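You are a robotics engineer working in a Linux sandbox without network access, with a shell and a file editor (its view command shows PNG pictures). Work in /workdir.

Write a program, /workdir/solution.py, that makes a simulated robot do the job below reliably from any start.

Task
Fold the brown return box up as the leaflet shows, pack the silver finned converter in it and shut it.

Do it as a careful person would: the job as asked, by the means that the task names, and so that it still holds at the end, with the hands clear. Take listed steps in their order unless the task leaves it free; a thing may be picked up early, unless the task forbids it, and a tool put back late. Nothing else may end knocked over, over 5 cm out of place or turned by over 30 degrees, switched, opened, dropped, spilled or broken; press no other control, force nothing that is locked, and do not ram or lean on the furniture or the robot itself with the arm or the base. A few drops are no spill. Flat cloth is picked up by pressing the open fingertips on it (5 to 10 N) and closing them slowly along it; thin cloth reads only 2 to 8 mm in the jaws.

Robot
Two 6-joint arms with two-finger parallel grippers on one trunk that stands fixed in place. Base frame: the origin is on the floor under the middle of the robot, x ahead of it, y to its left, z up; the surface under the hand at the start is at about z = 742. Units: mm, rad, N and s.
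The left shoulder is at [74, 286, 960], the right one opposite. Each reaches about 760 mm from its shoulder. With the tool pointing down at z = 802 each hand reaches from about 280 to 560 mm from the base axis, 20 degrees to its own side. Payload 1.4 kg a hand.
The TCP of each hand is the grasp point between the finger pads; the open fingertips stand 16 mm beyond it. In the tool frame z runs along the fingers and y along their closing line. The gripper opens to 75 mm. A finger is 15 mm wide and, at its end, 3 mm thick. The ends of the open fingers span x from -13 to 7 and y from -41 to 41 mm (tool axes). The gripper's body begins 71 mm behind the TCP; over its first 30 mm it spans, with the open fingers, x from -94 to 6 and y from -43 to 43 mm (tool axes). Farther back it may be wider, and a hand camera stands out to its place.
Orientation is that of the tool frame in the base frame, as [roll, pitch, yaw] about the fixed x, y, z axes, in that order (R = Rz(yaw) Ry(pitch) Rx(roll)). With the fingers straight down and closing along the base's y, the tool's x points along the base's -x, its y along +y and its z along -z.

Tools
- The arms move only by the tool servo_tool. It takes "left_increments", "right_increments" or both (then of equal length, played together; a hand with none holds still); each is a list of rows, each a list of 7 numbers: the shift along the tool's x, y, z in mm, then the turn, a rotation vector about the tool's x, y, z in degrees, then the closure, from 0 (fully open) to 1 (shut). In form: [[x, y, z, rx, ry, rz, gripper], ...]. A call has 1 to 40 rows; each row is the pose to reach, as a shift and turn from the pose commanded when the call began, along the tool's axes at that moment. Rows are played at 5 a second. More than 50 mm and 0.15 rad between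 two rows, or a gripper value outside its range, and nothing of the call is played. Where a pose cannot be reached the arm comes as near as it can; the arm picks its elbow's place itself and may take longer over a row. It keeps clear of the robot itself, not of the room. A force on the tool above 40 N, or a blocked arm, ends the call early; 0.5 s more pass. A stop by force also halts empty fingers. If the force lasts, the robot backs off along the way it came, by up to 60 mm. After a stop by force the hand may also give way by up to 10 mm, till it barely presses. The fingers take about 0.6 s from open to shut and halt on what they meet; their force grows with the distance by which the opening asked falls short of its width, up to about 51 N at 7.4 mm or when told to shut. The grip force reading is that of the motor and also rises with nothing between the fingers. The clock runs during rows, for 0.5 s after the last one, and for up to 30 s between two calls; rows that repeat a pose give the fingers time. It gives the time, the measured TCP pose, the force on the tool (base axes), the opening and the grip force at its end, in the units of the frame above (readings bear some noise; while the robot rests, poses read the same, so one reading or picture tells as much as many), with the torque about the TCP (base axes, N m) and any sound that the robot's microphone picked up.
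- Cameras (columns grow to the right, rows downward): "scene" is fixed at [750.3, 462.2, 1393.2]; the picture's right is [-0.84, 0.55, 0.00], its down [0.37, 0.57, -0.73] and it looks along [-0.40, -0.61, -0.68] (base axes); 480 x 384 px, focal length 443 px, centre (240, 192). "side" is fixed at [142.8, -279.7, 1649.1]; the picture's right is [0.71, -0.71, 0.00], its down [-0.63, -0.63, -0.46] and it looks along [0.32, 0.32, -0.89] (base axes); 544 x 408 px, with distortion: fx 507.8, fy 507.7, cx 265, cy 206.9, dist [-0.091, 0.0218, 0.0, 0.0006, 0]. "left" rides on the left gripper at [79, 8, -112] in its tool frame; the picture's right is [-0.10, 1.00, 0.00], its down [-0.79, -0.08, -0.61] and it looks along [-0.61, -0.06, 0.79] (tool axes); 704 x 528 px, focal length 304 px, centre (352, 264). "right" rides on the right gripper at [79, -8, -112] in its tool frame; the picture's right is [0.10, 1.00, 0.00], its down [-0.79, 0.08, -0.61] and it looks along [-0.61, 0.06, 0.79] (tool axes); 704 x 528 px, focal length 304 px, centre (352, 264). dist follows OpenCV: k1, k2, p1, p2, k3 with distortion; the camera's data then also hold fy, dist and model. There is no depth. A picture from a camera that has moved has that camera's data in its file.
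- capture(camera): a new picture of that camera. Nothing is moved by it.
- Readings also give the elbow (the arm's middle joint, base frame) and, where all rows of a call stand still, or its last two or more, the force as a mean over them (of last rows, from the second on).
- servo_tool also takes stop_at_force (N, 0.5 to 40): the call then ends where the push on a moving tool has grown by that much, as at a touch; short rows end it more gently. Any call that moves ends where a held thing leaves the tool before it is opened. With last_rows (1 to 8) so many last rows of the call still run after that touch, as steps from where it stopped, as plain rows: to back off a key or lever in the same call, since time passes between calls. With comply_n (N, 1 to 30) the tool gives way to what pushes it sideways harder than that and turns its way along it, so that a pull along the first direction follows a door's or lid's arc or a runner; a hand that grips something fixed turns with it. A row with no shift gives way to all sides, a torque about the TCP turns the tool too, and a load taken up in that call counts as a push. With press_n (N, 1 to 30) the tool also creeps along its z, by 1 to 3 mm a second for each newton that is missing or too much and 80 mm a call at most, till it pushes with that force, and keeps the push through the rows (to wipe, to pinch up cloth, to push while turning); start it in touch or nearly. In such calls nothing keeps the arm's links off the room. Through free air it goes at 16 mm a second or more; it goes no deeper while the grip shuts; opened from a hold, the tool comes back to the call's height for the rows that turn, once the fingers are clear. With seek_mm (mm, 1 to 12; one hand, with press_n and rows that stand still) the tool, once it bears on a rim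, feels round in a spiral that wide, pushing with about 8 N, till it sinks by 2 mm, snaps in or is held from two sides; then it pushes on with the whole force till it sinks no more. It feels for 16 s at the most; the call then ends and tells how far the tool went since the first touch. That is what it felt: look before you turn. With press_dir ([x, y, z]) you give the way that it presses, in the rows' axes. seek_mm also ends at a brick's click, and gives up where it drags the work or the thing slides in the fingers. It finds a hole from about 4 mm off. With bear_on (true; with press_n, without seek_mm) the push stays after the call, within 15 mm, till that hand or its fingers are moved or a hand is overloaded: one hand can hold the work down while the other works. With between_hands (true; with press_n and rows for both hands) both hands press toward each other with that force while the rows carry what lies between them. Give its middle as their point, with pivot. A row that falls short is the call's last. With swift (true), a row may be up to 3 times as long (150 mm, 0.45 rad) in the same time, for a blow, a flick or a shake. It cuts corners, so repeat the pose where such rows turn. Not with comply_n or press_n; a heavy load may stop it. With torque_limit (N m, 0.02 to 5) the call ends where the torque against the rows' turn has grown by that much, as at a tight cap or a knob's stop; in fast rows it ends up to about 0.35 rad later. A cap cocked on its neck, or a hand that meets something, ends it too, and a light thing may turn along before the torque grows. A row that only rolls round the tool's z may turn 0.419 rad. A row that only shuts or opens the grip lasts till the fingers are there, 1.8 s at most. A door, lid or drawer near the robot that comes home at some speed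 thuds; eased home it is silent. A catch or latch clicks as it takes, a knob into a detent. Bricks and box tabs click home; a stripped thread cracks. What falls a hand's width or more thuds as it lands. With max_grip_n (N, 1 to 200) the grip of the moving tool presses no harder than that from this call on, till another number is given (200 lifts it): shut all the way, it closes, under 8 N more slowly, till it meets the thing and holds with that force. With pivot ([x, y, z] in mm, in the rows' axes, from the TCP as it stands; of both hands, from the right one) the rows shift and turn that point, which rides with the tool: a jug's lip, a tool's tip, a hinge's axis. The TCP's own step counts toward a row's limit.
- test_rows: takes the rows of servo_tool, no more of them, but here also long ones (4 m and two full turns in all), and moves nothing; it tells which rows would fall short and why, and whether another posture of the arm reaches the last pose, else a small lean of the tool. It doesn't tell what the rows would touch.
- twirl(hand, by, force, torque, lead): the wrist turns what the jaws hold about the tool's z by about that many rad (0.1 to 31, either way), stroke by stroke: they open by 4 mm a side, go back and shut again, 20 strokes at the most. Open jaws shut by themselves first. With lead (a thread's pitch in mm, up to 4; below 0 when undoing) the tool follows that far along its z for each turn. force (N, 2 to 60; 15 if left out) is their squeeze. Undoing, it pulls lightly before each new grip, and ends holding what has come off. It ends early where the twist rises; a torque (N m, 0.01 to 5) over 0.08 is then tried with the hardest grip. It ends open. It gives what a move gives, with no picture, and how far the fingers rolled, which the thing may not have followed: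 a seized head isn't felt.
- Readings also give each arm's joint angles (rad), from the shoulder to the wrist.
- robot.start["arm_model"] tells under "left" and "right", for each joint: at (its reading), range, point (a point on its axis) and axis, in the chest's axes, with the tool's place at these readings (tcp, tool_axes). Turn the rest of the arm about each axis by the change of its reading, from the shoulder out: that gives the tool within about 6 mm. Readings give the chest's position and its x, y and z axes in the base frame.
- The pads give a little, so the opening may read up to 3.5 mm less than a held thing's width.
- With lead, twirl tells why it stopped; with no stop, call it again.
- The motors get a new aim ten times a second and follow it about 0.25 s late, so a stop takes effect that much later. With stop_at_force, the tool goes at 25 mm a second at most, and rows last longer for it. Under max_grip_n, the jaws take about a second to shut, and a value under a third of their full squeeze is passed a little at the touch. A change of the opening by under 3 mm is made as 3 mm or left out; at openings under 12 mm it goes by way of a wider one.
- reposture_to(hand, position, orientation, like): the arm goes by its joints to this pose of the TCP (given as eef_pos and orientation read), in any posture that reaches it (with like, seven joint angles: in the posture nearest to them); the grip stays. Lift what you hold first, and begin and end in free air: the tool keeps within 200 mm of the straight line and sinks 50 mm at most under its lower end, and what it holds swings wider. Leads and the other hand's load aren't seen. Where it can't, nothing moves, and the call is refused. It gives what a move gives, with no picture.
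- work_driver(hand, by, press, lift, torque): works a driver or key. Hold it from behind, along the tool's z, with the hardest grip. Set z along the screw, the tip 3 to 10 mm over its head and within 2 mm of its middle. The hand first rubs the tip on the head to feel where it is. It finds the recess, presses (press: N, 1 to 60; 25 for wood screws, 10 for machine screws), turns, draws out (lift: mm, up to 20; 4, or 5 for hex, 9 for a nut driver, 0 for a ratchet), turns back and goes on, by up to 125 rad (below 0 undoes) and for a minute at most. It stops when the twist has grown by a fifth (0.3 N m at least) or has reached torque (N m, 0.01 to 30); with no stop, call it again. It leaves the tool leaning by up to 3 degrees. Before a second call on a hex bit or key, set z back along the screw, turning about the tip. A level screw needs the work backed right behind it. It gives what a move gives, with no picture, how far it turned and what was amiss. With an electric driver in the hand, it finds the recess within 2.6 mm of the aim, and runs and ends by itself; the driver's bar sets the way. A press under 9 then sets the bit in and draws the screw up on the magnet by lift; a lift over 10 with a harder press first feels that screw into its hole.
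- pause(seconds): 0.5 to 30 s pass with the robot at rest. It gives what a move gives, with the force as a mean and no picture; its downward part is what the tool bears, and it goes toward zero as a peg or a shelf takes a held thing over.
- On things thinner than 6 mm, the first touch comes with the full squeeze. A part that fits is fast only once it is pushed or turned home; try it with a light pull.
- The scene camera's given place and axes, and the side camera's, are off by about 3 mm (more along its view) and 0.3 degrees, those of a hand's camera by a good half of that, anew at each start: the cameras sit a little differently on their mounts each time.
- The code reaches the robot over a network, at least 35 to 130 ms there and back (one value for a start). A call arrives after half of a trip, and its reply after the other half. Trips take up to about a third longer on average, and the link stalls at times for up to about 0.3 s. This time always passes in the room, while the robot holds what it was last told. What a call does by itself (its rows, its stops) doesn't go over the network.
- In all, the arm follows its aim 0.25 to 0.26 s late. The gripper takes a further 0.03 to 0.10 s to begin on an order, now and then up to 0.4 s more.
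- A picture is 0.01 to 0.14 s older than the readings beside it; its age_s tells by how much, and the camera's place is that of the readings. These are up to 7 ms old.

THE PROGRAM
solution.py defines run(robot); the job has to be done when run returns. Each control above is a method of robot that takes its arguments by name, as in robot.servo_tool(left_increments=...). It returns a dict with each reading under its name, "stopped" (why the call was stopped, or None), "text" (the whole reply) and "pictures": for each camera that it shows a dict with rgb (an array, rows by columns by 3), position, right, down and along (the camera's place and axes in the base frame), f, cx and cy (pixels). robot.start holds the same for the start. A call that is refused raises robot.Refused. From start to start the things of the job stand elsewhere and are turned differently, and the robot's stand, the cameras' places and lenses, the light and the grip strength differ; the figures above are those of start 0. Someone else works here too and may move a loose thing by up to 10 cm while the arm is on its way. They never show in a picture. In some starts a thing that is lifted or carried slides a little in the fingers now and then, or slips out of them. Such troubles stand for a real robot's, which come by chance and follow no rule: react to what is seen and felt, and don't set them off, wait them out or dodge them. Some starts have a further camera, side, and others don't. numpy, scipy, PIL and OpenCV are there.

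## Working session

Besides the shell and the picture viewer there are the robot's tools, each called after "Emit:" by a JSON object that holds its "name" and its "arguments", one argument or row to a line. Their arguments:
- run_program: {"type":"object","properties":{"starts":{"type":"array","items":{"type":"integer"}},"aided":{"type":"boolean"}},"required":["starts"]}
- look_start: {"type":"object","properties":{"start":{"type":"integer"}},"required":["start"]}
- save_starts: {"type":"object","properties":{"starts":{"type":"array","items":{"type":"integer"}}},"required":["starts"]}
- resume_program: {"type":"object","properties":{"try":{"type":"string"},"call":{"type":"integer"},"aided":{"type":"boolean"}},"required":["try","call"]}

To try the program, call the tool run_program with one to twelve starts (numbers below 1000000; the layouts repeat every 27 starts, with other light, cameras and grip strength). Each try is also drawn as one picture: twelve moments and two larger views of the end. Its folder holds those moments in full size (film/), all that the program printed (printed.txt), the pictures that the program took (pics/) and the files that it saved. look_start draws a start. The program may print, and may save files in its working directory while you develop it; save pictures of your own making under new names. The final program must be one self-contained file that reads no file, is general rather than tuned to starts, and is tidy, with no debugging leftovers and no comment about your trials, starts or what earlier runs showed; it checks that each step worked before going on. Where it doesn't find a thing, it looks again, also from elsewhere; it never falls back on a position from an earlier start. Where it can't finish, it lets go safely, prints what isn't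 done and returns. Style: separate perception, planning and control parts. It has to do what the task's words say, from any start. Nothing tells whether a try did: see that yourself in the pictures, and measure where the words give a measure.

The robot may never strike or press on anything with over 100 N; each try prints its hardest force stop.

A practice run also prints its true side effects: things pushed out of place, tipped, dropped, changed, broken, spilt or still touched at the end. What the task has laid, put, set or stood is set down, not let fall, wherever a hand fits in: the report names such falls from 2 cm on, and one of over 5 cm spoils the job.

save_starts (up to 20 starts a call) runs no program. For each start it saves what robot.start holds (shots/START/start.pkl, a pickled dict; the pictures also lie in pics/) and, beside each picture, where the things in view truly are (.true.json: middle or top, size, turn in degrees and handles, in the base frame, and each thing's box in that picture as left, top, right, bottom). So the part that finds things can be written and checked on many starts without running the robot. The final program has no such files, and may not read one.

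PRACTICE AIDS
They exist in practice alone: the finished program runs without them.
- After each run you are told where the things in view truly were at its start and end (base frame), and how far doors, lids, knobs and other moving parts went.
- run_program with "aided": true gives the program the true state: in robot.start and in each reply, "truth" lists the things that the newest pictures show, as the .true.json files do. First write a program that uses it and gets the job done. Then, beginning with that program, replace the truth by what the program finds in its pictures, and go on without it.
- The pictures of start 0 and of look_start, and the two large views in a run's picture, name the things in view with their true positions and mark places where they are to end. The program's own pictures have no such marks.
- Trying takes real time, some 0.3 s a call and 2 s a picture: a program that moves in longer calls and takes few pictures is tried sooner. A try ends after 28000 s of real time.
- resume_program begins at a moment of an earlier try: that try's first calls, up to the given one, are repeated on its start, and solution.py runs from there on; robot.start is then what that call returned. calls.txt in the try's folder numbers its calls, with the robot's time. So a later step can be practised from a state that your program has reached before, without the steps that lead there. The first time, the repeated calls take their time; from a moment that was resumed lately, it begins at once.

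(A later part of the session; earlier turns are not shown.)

```bash
cd /workdir/dev; cat base.py model.py rig.py
```

```text
import numpy as np, cv2, pickle, time
from scipy.spatial.transform import Rotation as Rot
np.set_printoptions(precision=2, suppress=True, linewidth=200)

def pose(R, p):
    T = np.eye(4); T[:3, :3] = R; T[:3, 3] = p
    return T
def rx(a): return Rot.from_euler('x', a, degrees=True).as_matrix()
def ry(a): return Rot.from_euler('y', a, degrees=True).as_matrix()
def rz(a): return Rot.from_euler('z', a, degrees=True).as_matrix()
DOWN = np.diag([-1., 1., -1.])
def read_pose(r, h):
    return pose(Rot.from_euler('xyz', r[h + '_orientation']).as_matrix(), r[h + '_eef_pos'])
def interp(A, B, step=30., turn=0.1):
    w = Rot.from_matrix(A[:3, :3].T @ B[:3, :3]).as_rotvec()
    n = max(1, int(np.ceil(max(np.linalg.norm(B[:3, 3] - A[:3, 3]) / step, np.linalg.norm(w) / turn))))
    return [pose(A[:3, :3] @ Rot.from_rotvec(w * k / n).as_matrix(), A[:3, 3] + (B[:3, 3] - A[:3, 3]) * k / n) for k in range(1, n + 1)]

class Bot:
    def __init__(s, robot):
        s.r = robot; s.last = robot.start
        s.cmd = {h: read_pose(robot.start, h) for h in ('left', 'right')}
        s.grip = {h: 1 - robot.start[h + '_opening'] / 75. for h in ('left', 'right')}
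        s.log = []
        s.chain = {h: Chain(robot.start, h) for h in ('left', 'right')}
        s.q = {h: np.array(robot.start[h + '_joint angles'])[Chain.JOINTS] for h in ('left', 'right')}
    def rows(s, h, poses, grips):
        inv = np.linalg.inv(s.cmd[h]); out = []
        for T, g in zip(poses, grips):
            D = inv @ T
            out.append([*map(float, D[:3, 3]), *map(float, np.degrees(Rot.from_matrix(D[:3, :3]).as_rotvec())), float(np.clip(g, 0, 1))])
        return out
    def play(s, paths, grips=None, **kw):
        n = max(len(p) for p in paths.values())
        paths = {h: list(p) + [p[-1]] * (n - len(p)) for h, p in paths.items()}
        G = {}
        for h in paths:
            q = s.q[h]
            for k, T in enumerate(paths[h]):
                q, e = s.chain[h].ik(T, q, 0.01)
                if e > 0.5: raise RuntimeError('unreachable %s row %d of %d err %.1f q %s p %s' % (h, k, n, e, q, T[:3, 3]))
        for h in paths:
            g = (grips or {}).get(h, s.grip[h])
            G[h] = [g] * n if np.isscalar(g) else list(g) + [g[-1]] * (n - len(g))
        for i in range(0, n, 40):
            args = {h + '_increments': s.rows(h, paths[h][i:i + 40], G[h][i:i + 40]) for h in paths}
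            s.last = s.r.servo_tool(**args, **kw)
            for h in paths:
                s.cmd[h] = paths[h][i:i + 40][-1]; s.grip[h] = G[h][i:i + 40][-1]
            s.log.append(dict(kind='move', cmd={h: T.copy() for h, T in s.cmd.items()}, r={k: v for k, v in s.last.items() if k != 'pictures'}))
            for h in paths: s.q[h] = np.array(s.last[h + '_joint angles'])[Chain.JOINTS]
            for l in s.last['text'].split('\n'):
                if not l.startswith(('time_s', 'left_', 'right_', 'chest', 'left joints', 'right joints')): print('  NOTE', l)
            if s.last['stopped']:
                print('STOPPED', s.last['stopped'])
                for h in paths: s.cmd[h] = read_pose(s.last, h)
                break
        return s.last
    def go(s, step=30., turn=0.1, grips=None, **targets):
        return s.play({h: interp(s.cmd[h], T, step, turn) for h, T in targets.items()}, grips)
    def show(s, h, tag=''):
        M = read_pose(s.last, h); D = np.linalg.inv(s.cmd[h]) @ M
        print(tag, h, 't=%.1f' % s.last['time_s'], 'pos', M[:3, 3], 'lag', M[:3, 3] - s.cmd[h][:3, 3], 'rot', np.degrees(Rot.from_matrix(D[:3, :3]).as_rotvec()), 'F', s.last[h + '_force'], 'open', s.last[h + '_opening'])
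    def snap(s, cam):
        r = s.r.capture(camera=cam)
        s.log.append(dict(kind='pic', cam=cam, cmd={h: T.copy() for h, T in s.cmd.items()}, r=r, last={k: v for k, v in s.last.items() if k != 'pictures'}))
        return r
    def save(s, name='log.pkl'):
        pickle.dump(dict(start=s.r.start, log=s.log), open(name, 'wb'))

def tool(az, tilt, roll=0.):
    return rz(az) @ ry(-tilt) @ rz(roll) @ DOWN

def path_ok(b, h, path, margin=0.05, q=None):
    q = b.q[h] if q is None else q
    for T in path:
        q, e = b.chain[h].ik(T, q, margin)
        if e > 0.5: return False
    return True
def truth_of(r):
    return {t['name'].replace('brown return box', '').strip() or 'box': t for t in r['truth']}
# Box frame: origin under the middle of the base panel, u (x) from the front wall to the back wall, v (y) to the left.
THICK = 3.0
def mirrored(half):
    return half + [(u, -v) for u, v in half[::-1]]
def flipped(outline):
    return [(u, -v) for u, v in outline[::-1]]
SIDE = [(45.7, 81.5), (45.7, 119.5), (-45.7, 119.5), (-45.7, 81.5)]
FRONT_EAR = [(-45.7, 84.5), (-45.7, 117.5), (-74.0, 117.5), (-94.0, 107.5), (-94.0, 84.5)]
BACK_EAR = [(91.5, 84.5), (91.5, 107.5), (71.3, 117.5), (45.7, 117.5), (45.7, 84.5)]
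WING = [(168.7, 77.0), (157.3, 107.0), (127.0, 107.0), (113.9, 100.6), (104.7, 94.3), (98.6, 88.3), (95.2, 83.3), (93.5, 77.0)]
# name: parent, point on the crease, direction of the crease (folding up is positive), outline
PANELS = {
    'base': (None, (0, 0), (1, 0), mirrored([(49, 81.5), (-49, 81.5)])),
    'left side': ('base', (0, 81.5), (1, 0), SIDE),
    'right side': ('base', (0, -81.5), (-1, 0), flipped(SIDE)),
    'left front ear': ('left side', (-45.7, 0), (0, 1), FRONT_EAR),
    'right front ear': ('right side', (-45.7, 0), (0, 1), flipped(FRONT_EAR)),
    'left back ear': ('left side', (45.7, 0), (0, -1), BACK_EAR),
    'right back ear': ('right side', (45.7, 0), (0, -1), flipped(BACK_EAR)),
    'front wall': ('base', (-49, 0), (0, 1), mirrored([(-49, 81.5), (-54, 83), (-87, 83)])),
    'wall top': ('front wall', (-87, 0), (0, 1), mirrored([(-87, 78.5), (-94, 78.5)])),
    'inner wall': ('wall top', (-94, 0), (0, 1), mirrored([(-94, 78.5), (-129, 75.6), (-129, 62), (-132, 60), (-132, 29), (-129, 27)])),
    'back wall': ('base', (49, 0), (0, -1), mirrored([(87, 81.5), (49, 81.5)])),
    'lid': ('back wall', (87, 0), (0, -1), mirrored([(175.5, 78), (168.7, 78), (168.7, 77), (93.5, 77), (93.5, 78), (87, 78)])),
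    'left lid wing': ('lid', (0, 77), (1, 0), WING),
    'right lid wing': ('lid', (0, -77), (-1, 0), flipped(WING)),
    'lid flap': ('lid', (175, 0), (0, -1), mirrored([(205, 60.5), (175, 72.5)])),
}
SLOT = [(-39.7, 26.6), (-44, 26.6), (-44, 62.6), (-39.7, 62.6)]
SLOTS = [SLOT, flipped(SLOT)]
NAMES = list(PANELS)

def panel_frames(angles):
    out = {}
    for name, (parent, at, axis, _) in PANELS.items():
        T = np.eye(4)
        if parent:
            R = rodrigues((*axis, 0), np.radians(angles.get(name, 0.0)))
            p = np.array([*at, THICK / 2])
            T[:3, :3], T[:3, 3] = R, p - R @ p
            T = out[parent] @ T
        out[name] = T
    return out

def apply(T, P):
    return np.asarray(P, float) @ T[:3, :3].T + T[:3, 3]

def outline_samples(step=3.0):
    """Points along every cut edge of the card, on both faces: panel index, point, outward normal, edge id."""
    rows = []; eid = 0
    for i, name in enumerate(NAMES):
        for poly in [PANELS[name][3]] + (SLOTS if name == 'base' else []):
            poly = np.array(poly, float)
            for a, b in zip(poly, np.roll(poly, -1, 0)):
                L = np.linalg.norm(b - a); t = (b - a) / L; eid += 1
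                n = max(1, int((L - 2) / step))
                if L < 2.5: continue
                for s in (np.arange(n) + 0.5) / n * (L - 2) + 1:
                    for z in (0, THICK):
                        rows.append([i, *(a + t * s), z, t[1], -t[0], 0, t[0], t[1], 0, eid])
    return np.array(rows)
HANDS = ('left', 'right')
HAND = {1: 'left', -1: 'right'}
STIFF = np.array([80, 80, 80, 10, 10, 10.]); DRAG = np.array([.5, .8, .6, .1, .07, .06]); FLEX = 0.06
class Aim:
    """The fingertips' pose T and opening, and the force F (base axes) that the tool point `at` is to put on the work."""
    def __init__(s, T, opening=None, F=(0, 0, 0), at=(0, 0, 0)):
        s.T, s.opening, s.F, s.at = T, opening, np.array(F, float), np.array(at, float)
    def point(s): return apply(s.T, s.at)
def spot(B, p, R, opening=None, F=(0, 0, 0), finger=0, x=0.):
    at = np.array([x, finger * (opening or 0) / 2, 0.])
    return Aim(B @ pose(R, np.array(p, float) - R @ at), opening, B[:3, :3] @ F, at)
def between(A, B, step, turn):
    P = interp(A.T, B.T, step, turn); n = len(P)
    return [Aim(T, A.opening + (B.opening - A.opening) * (k + 1) / n, A.F + (B.F - A.F) * (k + 1) / n, B.at) for k, T in enumerate(P)]
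CHECK = None
class Rig:
    def __init__(s, robot, start=None):
        s.robot = robot; s.last = robot.start; s.start = start = start or robot.start
        s.model = {h: ArmModel(start, h) for h in HANDS}
        s.log = []; s.calls = 0; s.truth = {}; s.bias = {h: np.zeros(3) for h in HANDS}
        s.qc = {h: s.joints(h) for h in HANDS}; s.qd = dict(s.qc)
        s.cmd = {h: read_pose(robot.start, h) for h in HANDS}
        s.now = {h: Aim(s.tip(h), 75.0) for h in HANDS}
    def joints(s, h):
        return s.model[h].chain.ik(read_pose(s.last, h), np.array(s.last[h + '_joint angles'])[Chain.JOINTS], -0.1)[0]
    def tip(s, h):
        q = s.joints(h)
        return s.model[h].tip(q - FLEX * (s.qc[h] - q))
    def point(s, h): return apply(s.tip(h), s.now[h].at)
    def push(s, h):
        q = s.joints(h); _, P, A = s.model[h].chain.frames(q)
        J = np.cross(A, s.point(h) - P) / 1000
        return np.linalg.lstsq(J / DRAG[:, None], STIFF * (s.qc[h] - q) / DRAG, rcond=None)[0]
    def plan(s, h, path):
        q = s.qd[h]; out = []; m = s.model[h]
        for k, a in enumerate(path):
            q, e = m.solve(a.T, q)
            if e > 0.5: raise RuntimeError('unreachable %s row %d of %d err %.1f q %s p %s' % (h, k, len(path), e, q, a.T[:3, 3]))
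            _, P, A = m.chain.frames(q)
            tau = np.cross(A, a.point() - P) @ a.F / 1000
            out.append((q, np.clip(q + (1 + FLEX) * tau / STIFF, m.chain.lo + 0.005, m.chain.hi - 0.005), a))
        return out
    def play(s, paths, **kw):
        n = max(len(p) for p in paths.values()); Q = {}
        for h, path in paths.items():
            Q[h] = s.plan(h, path); Q[h] += Q[h][-1:] * (n - len(path))
        if CHECK: CHECK(s, Q)
        fine = {h: [] for h in Q}; prev = {h: s.qc[h] for h in Q}
        for k in range(n):
            gaps = [pose_gap(s.model[h].chain.fk(Q[h][k][1]), s.model[h].chain.fk(prev[h])) for h in Q]
            m = int(max(max(np.linalg.norm(d[:3]) / 42, np.linalg.norm(d[3:]) / 0.13) for d in gaps)) + 1
            for h in Q:
                qd, q, a = Q[h][k]
                fine[h] += [(qd, prev[h] + (q - prev[h]) * (j + 1) / m, a) for j in range(m)]; prev[h] = q
        Q = fine; n = len(Q[h])
        for i in range(0, n, 40):
            args = {}
            for h in paths:
                rows = []
                for qd, q, a in Q[h][i:i + 40]:
                    T = s.model[h].chain.fk(q); D = inv(s.cmd[h]) @ T
                    rows.append([*map(float, D[:3, 3]), *map(float, np.degrees(rotvec(D[:3, :3]))), float(np.clip(1 - a.opening / 75, 0, 1))])
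                args[h + '_increments'] = rows; s.cmd[h], s.qc[h], s.qd[h], s.now[h] = T, q, qd, a
            s.last = s.robot.servo_tool(**args, **kw); s.note()
            if s.last['stopped'] and 'held thing' in s.last['stopped']:
                k = i + int(s.last['stopped'].split('row ')[1].split()[0]) - 1
                for h in paths: s.cmd[h] = read_pose(s.last, h); s.qc[h] = s.joints(h); s.qd[h] = Q[h][k][0]
                print('  slipped'); return s.play({h: [a for _, _, a in Q[h][k:]] for h in paths}, **kw)
            if 'out of reach' in s.last['text'] or (s.last['stopped'] and 'stop_at_force' not in kw): raise RuntimeError('call cut short')
            if s.last['stopped']:
                print('STOPPED', s.last['stopped'])
                for h in paths: s.cmd[h] = read_pose(s.last, h); s.qd[h] = s.qc[h] = s.joints(h); s.now[h] = Aim(s.tip(h), s.now[h].opening)
                break
        return s.last
    def state(s): return dict(cmd=dict(s.cmd), qc=dict(s.qc), qd=dict(s.qd), now={h: dict(vars(a)) for h, a in s.now.items()})
    def note(s):
        s.calls += 1
        s.log.append(dict(kind='move', r={k: v for k, v in s.last.items() if k != 'pictures'}, **s.state()))
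        if 'truth' in s.last: s.truth.update(truth_of(s.last))
        for l in s.last['text'].split('\n'):
            if not l.startswith(('time_s', 'left_', 'right_', 'chest', 'left joints', 'right joints', 'stops so far', 'stopped in')): print('  NOTE', l)
    def go(s, step=30., turn=0.12, hold=0, options={}, **targets):
        paths = {}
        for h, Ts in targets.items():
            A = s.now[h]; A = Aim(s.model[h].tip(s.qd[h]), A.opening, A.F, A.at); paths[h] = []
            for T in (Ts if isinstance(Ts, list) else [Ts]):
                T = Aim(T.T, A.opening if T.opening is None else T.opening, T.F, T.at)
                paths[h] += between(A, T, step, turn); A = T
            paths[h] += [A] * hold
        return s.play(paths, **options)
    def move(s, h, aims, step=30., hold=0, **kw): return s.go(step=step, hold=hold, **{h: aims}, **kw)
    def insist(s, h, aim, axes=None, tries=3, within=1.2):
        """Bring the tool point to the aim against whatever resists, along the given axes."""
        extra = np.zeros(3); P = np.eye(3) if axes is None else np.array(axes).T @ np.array(axes)
        for _ in range(tries):
            e = P @ (aim.point() - s.point(h))
            if np.linalg.norm(e) < within: return True
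            extra += e
            s.move(h, Aim(shift(extra) @ aim.T, aim.opening, aim.F, aim.at), 3, 1)
        return np.linalg.norm(P @ (aim.point() - s.point(h))) < 2 * within
    def follow(s, h, aims, within=1.5, tries=3, gain=0.8, limit=35, step=4, turn=0.07, tag=None, B=None):
        """Take the tool point through the aims one by one; what it falls short by is added to the command and kept."""
        for aim in aims:
            for k in range(tries):
                s.move(h, Aim(shift(s.bias[h]) @ aim.T, aim.opening, aim.F, aim.at), step, 0, turn=turn)
                e = aim.point() - s.point(h)
                if np.linalg.norm(e) < within: break
                s.bias[h] = s.bias[h] + gain * e; s.bias[h] *= min(1, limit / np.linalg.norm(s.bias[h]))
            if tag: s.show(h, '%s k%d o%.0f' % (tag, k, s.last[h + '_opening']), B)
    def pause(s, t): s.last = s.robot.pause(seconds=t); s.note()
    def snap(s, cam):
        r = s.robot.capture(camera=cam); s.seen = r; s.calls += 1
        if 'truth' in r: s.truth.update(truth_of(r))
        s.log.append(dict(kind='pic', cam=cam, r=r, truth=dict(s.truth), last={k: v for k, v in s.last.items() if k != 'pictures'}, **s.state()))
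        return r['pictures'][cam]
    def save(s): pickle.dump(dict(start=s.start, log=s.log, model={h: (m.x, m.tip_in_camera) for h, m in s.model.items()}), open('log.pkl', 'wb'))
    def show(s, h, tag, B):
        t = s.truth
        ang = {''.join(w[0] for w in k.split()): v['now'] for k, v in t.items() if 'now' in v}
        old = getattr(s, 'shown', {}); new = {k: v for k, v in ang.items() if abs(v - old.get(k, 0)) > 0.9}; s.shown = {**old, **new}
        bx = t.get('box'); where = '%d %d %d %d' % (*bx['centre'][:2], bx['yaw'] + 90, bx['tilt']) if bx else ''
        same = where == getattr(s, 'where', None); s.where = where
        f = lambda v: ' '.join('%.1f' % x for x in v)
        print('%s %s %s F %s |%s| %s' % (tag, h[0], f(apply(inv(B), s.point(h))), f(B[:3, :3].T @ s.push(h)), ' '.join('%s=%.0f' % kv for kv in new.items()), '' if same else where))
```

```bash
cd /workdir/dev; cat common.py e15.py main.py
```

```text
def cs(a): return np.cos(np.radians(a)), np.sin(np.radians(a))
def park(g, s, z=130):
    return spot(g.B, (-10, s * 215, z), tool(-s * 65, 20, 0))
def rise(g, h, dz, opening=None):
    a = g.now[h]
    return Aim(shift([0, 0, dz]) @ a.T, opening)
def angle(g, name, default):
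    return g.truth[name]['now'] if name in g.truth and not FAKE else default
def locate(g):
    if FAKE: return
    t = truth_of(g.last)
    pairs = [((0, 0), t['box']['centre'][:2])] if 'box' in t else []
    pairs += [(p, t[k]['pivot'][:2]) for k, p in (('left side', (0, 81.5)), ('right side', (0, -81.5)), ('front wall', (-49, 0)), ('back wall', (49, 0))) if k in t]
    if len(pairs) < 3: print('not located'); return
    a, b = (np.array([complex(*p[i]) for p in pairs]) for i in (0, 1))
    w = np.angle(((b - b.mean()) * (a - a.mean()).conj()).sum()); c = b.mean() - a.mean() * np.exp(1j * w)
    g.B = box_pose([c.real, c.imag, w])
def hold(g, s, u, v, force, az=82, tilt=36, opening=45, high=70):
    h = HAND[s]; R = tool(-s * az, tilt, 0); at = lambda z, f=0: spot(g.B, (u, v, z), R, opening, (0, 0, -f), x=7)
    g.move(h, [at(high), at(14)], hold=1)
    g.move(h, [at(3), at(3, force / 2), at(3, force)], 5, 1); g.show(h, 'hold', g.B); locate(g)
def ease(g, h):
    a = g.now[h]; return [Aim(a.T, None, a.F / 2, a.at), Aim(a.T, None, a.F * 0, a.at)]
def unhold(g, s):
    h = HAND[s]; g.move(h, ease(g, h) + [rise(g, h, 70), park(g, s)])
class Stroke:
    """Aims for a finger pad that folds a flat panel up about the crease through `at`; `out` is the heading from crease to edge."""
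    def __init__(s, g, h, at, out, width, effort, yaw, lean=0, opening=30):
        s.g, s.h, s.r, s.T, s.opening = g, h, width, effort, opening
        s.C = g.B @ pose(rz(out), [*at, 0]); s.R = rx(lean) @ rz(yaw - out) @ DOWN; s.finger = np.sign(s.R[0, 1])
        s.x = 0 if not lean else (7 if s.R[2, 0] < 0 else -5)
    def aim(s, d, z, fd=0, fz=0, tilt=4): return spot(s.C, (d, 0, z), ry(tilt) @ s.R, s.opening, (fd, 0, fz), s.finger, s.x)
    def prise(s, top=36):
        g, h, r, at = s.g, s.h, s.r, s.aim; N = 4 * s.T
        g.move(h, [at(r + 10, 70), at(r + 9, 14)], hold=1)
        g.move(h, at(r + 7, 1, 0, -3), 5, 1)
        g.move(h, [at(r, 0, -2, -3), at(r - 1, 0, -0.4 * N, -3), at(r - 2, 0, -0.7 * N, -4), at(r - 3, 0, -N, -4)], 3, 1); g.show(h, 'push', g.B)
        def arc(a, N):
            c, n = cs(a); ft = min(a / 14, 1.3) * s.T
            return at((r - 2) * c, r * n, -N * c - ft * n, -N * n + ft * c + 1.5)
        g.move(h, [arc(a, 0.86 * N) for a in range(0, top + 1, 3)], 5, 1); g.show(h, 'lift', g.B)
        g.move(h, [arc(top, 0.4 * N), at(r - 2, r / 2), at(r + 10, r / 2 - 3)], 6)
    def along(s, a, tilt, load=1., depth=8):
        c, n = cs(a); T = s.T * load; N = T / np.tan(np.radians(np.clip(a + tilt, 16, 90)))
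        ec, en = cs(max(a, 90 - tilt))
        return s.aim(s.r * c + 1.5 * n - depth * ec, max(1.5 + s.r * n - 1.5 * c - depth * en, 0.5), -N * c - T * n, -N * n + T * c, tilt)
    def sweep(s, top, tilt, start=12, end_tilt=None):
        g, h, r = s.g, s.h, s.r; t = lambda a: tilt if end_tilt is None else np.interp(a, [60, 130], [tilt, end_tilt])
        g.move(h, [s.aim(r + 9, 3, tilt=tilt), s.aim(r + 4, 1, 0, -2, tilt)], 6, 1); g.show(h, 'seat', g.B)
        g.move(h, [s.along(start, tilt, 0.4)] + [s.along(a, t(a)) for a in (*range(start, 48, 4), *range(48, top, 10), top)], 10, 2); g.show(h, 'top', g.B)
    def leave(s, top, tilt):
        s.g.move(s.h, [s.along(top - 15, tilt, 0), s.along(min(top - 30, 100), tilt, 0), s.aim(10, s.r + 5, tilt=tilt), s.aim(18, 75, tilt=tilt)], 12); s.g.show(s.h, 'off', s.g.B)
def side(g, s):
    k = Stroke(g, HAND[s], (0, s * 81.5), s * 90, 38, 3.5, 0)
    k.prise(); k.sweep(148, 30); k.leave(140, 30)
def feasible(g, h, aim):
    return g.model[h].solve(aim.T, g.qd[h], 0.06)[1] < 0.5
def in_panel(B, name, angles, p, z, x, opening):
    """Fingers astride a panel: tips at its point p, pointing along z (flat blank's axes)."""
    z, x = np.array(z, float), np.array(x, float)
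    return Aim(B @ panel_frames(angles)[name] @ pose(np.array([x, np.cross(z, x), z]).T, [*p, THICK / 2]), opening)
def ear(g, s, e, h=None, top=160):
    h = h or HAND[s]; wall = HAND[s] + ' side'; name = HAND[s] + (' front ear' if e < 0 else ' back ear'); th0 = angle(g, wall, 68)
    def at(a, th, opening, up=0, flip=1):
        return in_panel(g.B, name, {wall: th, name: a}, (e * 79, s * (81.5 + 17 + up)), (0, -s, 0), (-e * flip, 0, 0), opening)
    best = None
    for flip in (1, -1):
        ok = []; q = g.qd[h]
        for a in range(0, top + 1, 5):
            q, err = g.model[h].solve(at(a, 80, 0, 0, flip).T, q, 0.06)
            if err < 0.5: ok.append(a)
        if ok and (best is None or len(ok) > len(best[1])): best = flip, ok
    flip, ok = best; a0, a1 = ok[0] + 5 * (ok[0] > 0), ok[-1]; print('ear', name, flip, a0, a1)
    first = lambda up: Aim(pose(at(a0, 80, 0, 0, flip).T[:3, :3], at(0, th0, 0, up).T[:3, 3]), 36)
    g.move(h, [first(55), first(2)], hold=1); g.show(h, 'down', g.B)
    g.move(h, [at(a0, 78, 14, 0, flip), at(a0, 80, 0, 0, flip)], 8, 2); g.show(h, 'pinch %.1f' % g.last[h + '_opening'], g.B)
    g.move(h, [at(a, 80, 0, 0, flip) for a in range(a0, a1 + 1, 5)], 8, 2); g.show(h, 'turned', g.B)
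    g.move(h, [at(a, 80, 0, 0, flip) for a in range(a1, 99, -7)] + [at(95, 76, 20, 0, flip)] * 3 + [at(95, 76, 24, 55, flip)], 12); g.show(h, 'off', g.B)
def slide(g, h, goal, u=0, f=15, az=-60, opening=70):
    at = lambda B, z, f=0, side=(0, 0): spot(B, (u, 0, z), tool(az, 0, 0), opening, B[:3, :3].T @ (*side, -f))
    g.move(h, [at(g.B, 70), at(g.B, 14)], hold=1); g.move(h, [at(g.B, 3), at(g.B, 3, f / 2), at(g.B, 3, f)], 5, 1); g.show(h, 'press', g.B)
    B = box_pose(goal); d = (at(B, 3).point() - at(g.B, 3).point())[:2]; pull = 0.42 * f * d / max(np.linalg.norm(d), 5)
    g.move(h, [at(g.B, 3, f, pull / 2), at(g.B, 3, f, pull), at(B, 3, f, pull)], 5, 2, turn=0.04); g.show(h, 'drag', B)
    g.move(h, [at(B, 3, f)], 5, 2); g.show(h, 'drag', B)
    g.move(h, [at(B, 3, f / 2), at(B, 3, 0), rise(g, h, 70), park(g, 1 if h == 'left' else -1)]); locate(g)
    if FAKE: g.B = B
def drag(g):
    g.go(left=park(g, 1), right=park(g, -1)); g.snap('scene'); g.snap('side')
    slide(g, 'left', [362, 92, 0])
def left_side(g):
    hold(g, -1, 0, -42, 22); side(g, 1); g.move('left', park(g, 1)); unhold(g, -1)
def right_side(g):
    hold(g, 1, 0, 42, 22); side(g, -1)
def ears(g):
    g.move('right', park(g, -1)); unhold(g, 1)
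    for s in (-1, 1):
        hold(g, -s, 150, -s * 72, 15, az=70, tilt=40, opening=40); ear(g, s, -1); ear(g, s, 1); g.move(HAND[s], park(g, s)); unhold(g, -s)
def reach(g, h, aims, margin=0.06):
    """How many of the aims, from the first on, the hand can reach."""
    q = g.qd[h]
    for k, a in enumerate(aims):
        q, err = g.model[h].solve(a.T, q, margin)
        if err > 0.5: return k
    return len(aims)
def carry(g, goals):
    """Slide the box through these poses, holding a side wall."""
    Bs = [g.B] + [box_pose([x, y, np.radians(w)]) for x, y, w in goals]
    while len(Bs) > 1:
        def at(s, flip, B, th, opening=0, up=0):
            return in_panel(B, HAND[s] + ' side', {HAND[s] + ' side': th}, (0, s * (81.5 + 18 + up)), (0, -s, 0), (-flip, 0, 0), opening)
        n, h, s, flip = max((reach(g, h, [at(s, flip, Bs[0], 78, 0, 55)] + [at(s, flip, B, 78) for B in Bs]) - 1, h, s, flip) for h in HANDS for s in (1, -1) for flip in (1, -1))
        print('carry', n, h, s, flip); assert n > 1
        th0 = angle(g, HAND[s] + ' side', 66); a = lambda *k: at(s, flip, *k)
        first = lambda up: Aim(pose(a(g.B, 78).T[:3, :3], a(g.B, th0 + 3, 0, up).T[:3, 3]), 36)
        g.move(h, [first(55), first(2)], hold=1)
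        g.move(h, [a(g.B, 76, 14), a(g.B, 78)], 8, 2); g.show(h, 'pinch', g.B)
        g.move(h, [a(B, 78, 0, 2) for B in Bs[:n]], 10, 2, turn=0.08); Bs = Bs[n - 1:]; g.B = Bs[0]; g.show(h, 'there', g.B)
        g.move(h, [a(g.B, 75, 20)] * 3 + [a(g.B, 75, 24, 55)], 12); g.show(h, 'off', g.B)
        g.move(h, park(g, 1 if h == 'left' else -1))
def turn(g):
    carry(g, [(364 + w / 4, 85 - w / 6, w) for w in range(10, 91, 10)]); g.snap('scene'); g.snap('side'); g.pause(0.5); locate(g)
def park(g, s, z=130):
    return spot(shift([350, 85, 740]), (0, s * 215, z), tool(-s * 65, 20, 0))
def press(g, h, u, v, force, az, tilt=36, opening=45, high=70, side=(0, 0)):
    R = tool(az, tilt, 0); at = lambda z, f=0: spot(g.B, (u, v, z), R, opening, (0, 0, -f), x=7)
    g.move(h, [at(high), at(14)], hold=1)
    g.move(h, [at(3), at(3, force / 2), at(3, force)], 5, 1); g.show(h, 'hold', g.B); locate(g)
def chain(w, b):
    iw = min(12, b / 2) + max(0, b - 147)
    return panel_frames({'front wall': w, 'wall top': b - iw, 'inner wall': iw})
def pad(g, u, z, tilt, opening, fu=0, fz=0, v=8, finger=-1):
    """The outer (or inner) finger's tip at u, z; the jaws close along u."""
    R = ry(-tilt) @ rz(-90) @ DOWN
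    return spot(g.B, (u, v, z), R, opening, (fu, 0, fz), finger * np.sign(R[0, 1]))
START, FROM = 1, ('047_start1', 'shift_in')
def swing(g, h, s, e, goal, th=80):
    wall = HAND[s] + ' side'; name = HAND[s] + (' front ear' if e < 0 else ' back ear'); th0 = angle(g, wall, 68); now = angle(g, name, 0)
    def at(a, th, opening, up=0, flip=1):
        return in_panel(g.B, name, {wall: th, name: a}, (e * 79, s * (81.5 + 17 + up)), (0, -s, 0), (-e * flip, 0, 0), opening)
    first = lambda a, flip, up: Aim(pose(at(a, th, 0, 0, flip).T[:3, :3], at(now, th0, 0, up).T[:3, 3]), 36)
    d = 5 * np.sign(goal - now); runs = []
    for flip in (1, -1):
        for skew in range(0, 10):
            A = np.arange(now + skew * d, goal + d / 2, d); n = reach(g, h, [first(A[0], flip, 55)] + [at(a, th, 0, 0, flip) for a in A]) - 1
            if n > 0: runs.append((n + skew, -skew, flip, A[:n])); break
    _, _, flip, A = max(runs, key=lambda r: r[:3]); print('swing', name, flip, A[0], A[-1])
    g.move(h, [first(A[0], flip, 55), first(A[0], flip, 2)], hold=1); g.show(h, 'down', g.B)
    g.move(h, [at(A[0], th - 2, 14, 0, flip), at(A[0], th, 0, 0, flip)], 8, 2); g.show(h, 'pinch %.1f' % g.last[h + '_opening'], g.B)
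    g.move(h, [at(a, th, 0, 0, flip) for a in A], 8, 2); g.show(h, 'turned', g.B)
    rest = 0.62 * A[-1] - d
    g.move(h, [at(a, th, 0, 0, flip) for a in np.arange(A[-1], rest, -1.4 * d)] + [at(rest, th - 4, 20, 0, flip)] * 3 + [at(rest, th - 4, 24, 55, flip)], 12); g.show(h, 'off', g.B)
def ears(g):
    g.move('right', park(g, -1)); unhold(g, 1)
    for s in (-1, 1):
        hold(g, -s, 150, -s * 72, 15, az=70, tilt=40, opening=40); swing(g, HAND[s], s, -1, 160); swing(g, HAND[s], s, 1, -130, 88); g.move(HAND[s], park(g, s)); unhold(g, -s)
def props(g):
    press(g, 'right', -105, 0, 15, 0, 44, 50)
    for s in (1, -1): swing(g, 'left', s, 1, -130, 88)
    g.move('left', park(g, 1)); unhold(g, -1); g.snap('left'); g.snap('right')
def holder(g, force=27, u=34, v=12):
    at = lambda z, f=0: pad(g, u, z, -44, 0, 0, -f, v, 0)
    g.move('left', [at(70), at(16)], hold=1)
    g.move('left', [at(5), at(5, force / 2), at(5, force)], 5, 1); g.show('left', 'hold', g.B); locate(g)
V = 12
def front_up(g):
    holder(g); h = 'right'; N = 12
    at = lambda u, z, fu=0, fz=0: pad(g, u, z, 6, 40, fu, fz, V)
    g.move(h, [at(-139, 70), at(-138, 14)], hold=1)
    g.move(h, at(-136, 1, 0, -3), 5, 1)
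    g.move(h, [at(-129, 0, 2, -3), at(-128, 0, 0.4 * N, -3), at(-127, 0, 0.7 * N, -4), at(-127, 0, N, -4)], 3, 1); g.show(h, 'push', g.B)
    def arc(t):
        p = apply(chain(0.4 * t, 0.6 * t)['inner wall'], (-129, 0, 0)); z = p[2]
        return at(p[0] + 2, z, np.interp(z, [15, 50], [N, 5]), np.interp(z, [0, 10, 30, 50], [1, 2, 1.5, 1.5]))
    g.move(h, [arc(t) for t in np.arange(0, 24.1, 2)], 5, 1); g.show(h, 'lift', g.B)
    g.move(h, [arc(t) for t in np.arange(26, 60.1, 3)], 5, 1); g.show(h, 'lift', g.B)
    g.move(h, [at(-95, 54, 3.5, 1), at(-60, 62, 3, 0)], 5, 1); g.show(h, 'lift', g.B)
    g.move(h, [at(-95, 52), at(-125, 52), at(-155, 45)], 8); g.show(h, 'rest', g.B); g.snap(h)
def on_chain(g, w, b, tilt, opening, f, rho=25, pull=0):
    wt = np.interp(b, [0, 20, 70, 150, 180], [0, 10, 58, 72, 90])
    F = panel_frames({'front wall': w, 'wall top': wt, 'inner wall': b - wt})['inner wall']; p = apply(F, (-94 - rho, 0, 0)); n = F[:3, 2] * f + F[:3, 0] * pull; c, s_ = cs(tilt)
    back = np.interp(w + b, [120, 200], [3, 0])
    return pad(g, p[0] - back * c, p[2] - back * s_, tilt, opening, n[0], n[2], V, 1)
def bend(g):
    h = 'right'; at = lambda *a, **k: on_chain(g, *a, **k)
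    tip = lambda u, z, fu=0, fz=0: pad(g, u, z, 32, 34, fu, fz, V, 1)
    g.move(h, [tip(-150, 45), tip(-135, 30), tip(-118, 32), tip(-106, 38, 2, 1), tip(-94, 48, 2.5, 1)], 8, 1); g.show(h, 'seat', g.B)
    g.move(h, [at(w, 10, 32, 34, 2.6) for w in range(62, 87, 6)], 6, 1); g.show(h, 'up', g.B)
    for b, tilt, opening, f in ((15, 32, 34, 4), (35, 32, 36, 5.5), (55, 32, 38, 6), (72, 30, 39, 7), (85, 30, 39, 8)):
        g.follow(h, [at(92, b, tilt, opening, f)], 2, 2, tag='roll %d' % b, B=g.B)
    g.bias[h] *= 0
    g.move(h, [at(90, 60, 32, 40, 2), at(75, 45, 32, 40, 0), tip(-60, 68), tip(-95, 66)], 8, 1); g.show(h, 'rest', g.B); g.snap(h)
def roll(g):
    h = 'right'; at = lambda *a, **k: on_chain(g, *a, rho=28, **k)
    g.move(h, [at(w, b, 32, 42, f) for w, b, f in ((40, 40, 0), (46, 44, 0), (58, 52, 1), (70, 60, 2))], 6, 1); g.show(h, 'up', g.B)
    for w, b, tilt, opening, f in ((80, 68, 32, 42, 3), (85, 76, 32, 42, 4), (87, 90, 28, 42, 7), (88, 104, 20, 40, 8), (88, 120, 10, 36, 8)):
        g.follow(h, [at(w, b, tilt, opening, f)], 2, 2, tag='roll %d' % b, B=g.B)
        if b == 104: g.snap(h)
        if not FAKE and not 70 < angle(g, 'front wall', 90) < 112: return
    g.bias[h] *= 0
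    g.move(h, [pad(g, -51.5, 8, 0, 29, 0, -5, V)], 4, 1); g.show(h, 'down', g.B)
    g.move(h, [pad(g, -51, 7, 0, 20, 0, -2, V), pad(g, -51, 9, 0, 14, 0, 1, V)], 1, 1); g.show(h, 'squeeze %.1f' % g.last[h + '_opening'], g.B)
def click(g):
    h = 'right'
    def at(z, fz=0, o=0): return pad(g, -45.7, z, 0, o, 0, fz, V, 0)
    for n in (16, 24, 34, 50):
        g.move(h, [at(8, 3, 15), at(19, 3, 15)], 3, 1, options=dict(max_grip_n=200)); g.show(h, 'lift %.1f' % g.last[h + '_opening'], g.B)
        g.move(h, at(18), 2, 5, options=dict(max_grip_n=n)); g.show(h, 'grip %d %.1f' % (n, g.last[h + '_opening']), g.B)
        g.move(h, [at(17, -0.5 * n), at(14, -min(n, 28)), at(6, -min(n, 28))], 2, 2); g.show(h, 'push %.1f' % g.last[h + '_opening'], g.B)
        if 'click' in g.last['text']: break
    g.move(h, [at(10, 0, 20)] * 3 + [at(70, 0, 28)], 8, 2, options=dict(max_grip_n=200)); g.show(h, 'off', g.B); g.snap(h)
def other(h): return HANDS[h == 'left']
def prise(k, top=56, N=20):
    g, h, r, at = k.g, k.h, k.r, k.aim; o = other(h); H = g.now[o]
    def both(aims, step):
        g.play({h: aims, o: [Aim(H.T, H.opening, H.F - [0.6, 0.6, 0] * a.F, H.at) for a in aims]})
    g.move(h, [at(r + 10, 70), at(r + 9, 14)], hold=1)
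    g.move(h, at(r + 7, 1, 0, -4), 5, 1)
    both([at(r + 3, 0, -1, -4), at(r, 0, -2, -4)] + [at(r - 2 * t, 0, -N * t, -4) for t in (.3, .5, .7, .85, 1, 1)], 3); g.show(h, 'push', g.B)
    def arc(a):
        c, n = cs(a); ft = min(a / 14, 1.2) * k.T; f = N * np.interp(a, [0, 15, 35, 55], [1, 0.95, 0.45, 0.16])
        return at((r - 2) * c, r * n - np.interp(a, [35, 55], [0, 3]), -f * c - ft * n, -f * n + ft * c + 1.5)
    both([arc(a) for a in range(0, 10, 3)], 5); g.show(h, 'lift', g.B)
    both([arc(a) for a in range(12, 19, 3)], 5); g.show(h, 'lift', g.B)
    both([arc(a) for a in range(21, 31, 3)] + [arc(30)], 5); g.show(h, 'lift', g.B)
    both([arc(a) for a in range(33, top + 1, 3)] + [arc(top)], 5); g.show(h, 'lift', g.B)
    both([at(r * 0.7, r * 0.6), at(r - 2, r / 2), at(r + 10, r / 2 - 3)], 6); g.show(h, 'rest', g.B)
def sweep(k, top, tilt=30):
    g, h, r = k.g, k.h, k.r
    g.move(h, [k.aim(r + 9, 3, tilt=tilt), k.aim(r + 4, 1, 0, -2, tilt)], 6, 1); g.show(h, 'seat', g.B)
    g.move(h, [k.along(16, tilt, 0.4)] + [k.along(a, tilt) for a in (*range(16, 48, 4), 50, 60)], 10, 1); g.show(h, 'up', g.B)
    g.follow(h, [k.along(a, tilt) for a in range(80, top + 1, 20)], 2, 2, tag='over', B=g.B)
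def wing(g, s):
    k = Stroke(g, HAND[s], (138, s * 77), s * 90, 30, 3.3, 0)
    prise(k); sweep(k, 160); h = HAND[s]
    g.move(h, [Aim(shift(g.bias[h]) @ a.T, a.opening, a.F, a.at) for a in (k.aim(-21, 6, -1, -8, 30), k.aim(-21, 6, 0, -12, 30))], 3, 2); g.show(h, 'flat', g.B); g.bias[h] *= 0
    g.move(h, [k.aim(-20, 10, 0, 0, 30), k.aim(-14, 18, tilt=30), k.aim(0, 24, tilt=30), k.aim(14, 35, tilt=30), k.aim(18, 75, tilt=30)], 12); g.show(h, 'off', g.B)
def shift_in(g):
    carry(g, [(350, 75, 2), (340, 62, 0), (336, 52, 0)]); g.pause(0.5); locate(g)
def wings(g):
    for s in (1, -1):
        hold(g, -s, 138, -s * 38, 26); wing(g, s); g.move(HAND[s], park(g, s)); unhold(g, -s)
    g.snap('left'); g.snap('right')
STAGES = [drag, left_side, right_side, ears, shift_in, wings]
FAKE = False
def run(robot):
    stages = list(STAGES)
    if FROM:
        S = pickle.load(open('/workdir/runs/%s/state_%s.pkl' % FROM, 'rb'))
        g = Rig(robot, S['start']); g.calls = S['calls']; g.truth = S['truth']
        for h in HANDS: g.model[h].x, g.model[h].tip_in_camera = S['model'][h]
        g.cmd, g.qc, g.qd = S['cmd'], S['qc'], S['qd']; g.now = {h: Aim(**a) for h, a in S['now'].items()}
        g.B = S['B']; stages = stages[[f.__name__ for f in stages].index(FROM[1]) + 1:]
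    else:
        g = Rig(robot); c = CAL[START]; g.B = box_pose(c['box'])
        for h in HANDS: g.model[h].x, g.model[h].tip_in_camera = map(np.array, c[h])
    try:
        for f in stages:
            f(g); print('==', f.__name__, 'call', g.calls, 't=%.0f' % g.last['time_s'])
            pickle.dump(dict(start=g.start, calls=g.calls, truth=g.truth, B=g.B, model={h: (m.x, m.tip_in_camera) for h, m in g.model.items()}, **g.state()), open('state_%s.pkl' % f.__name__, 'wb'))
    finally:
        g.save()
```

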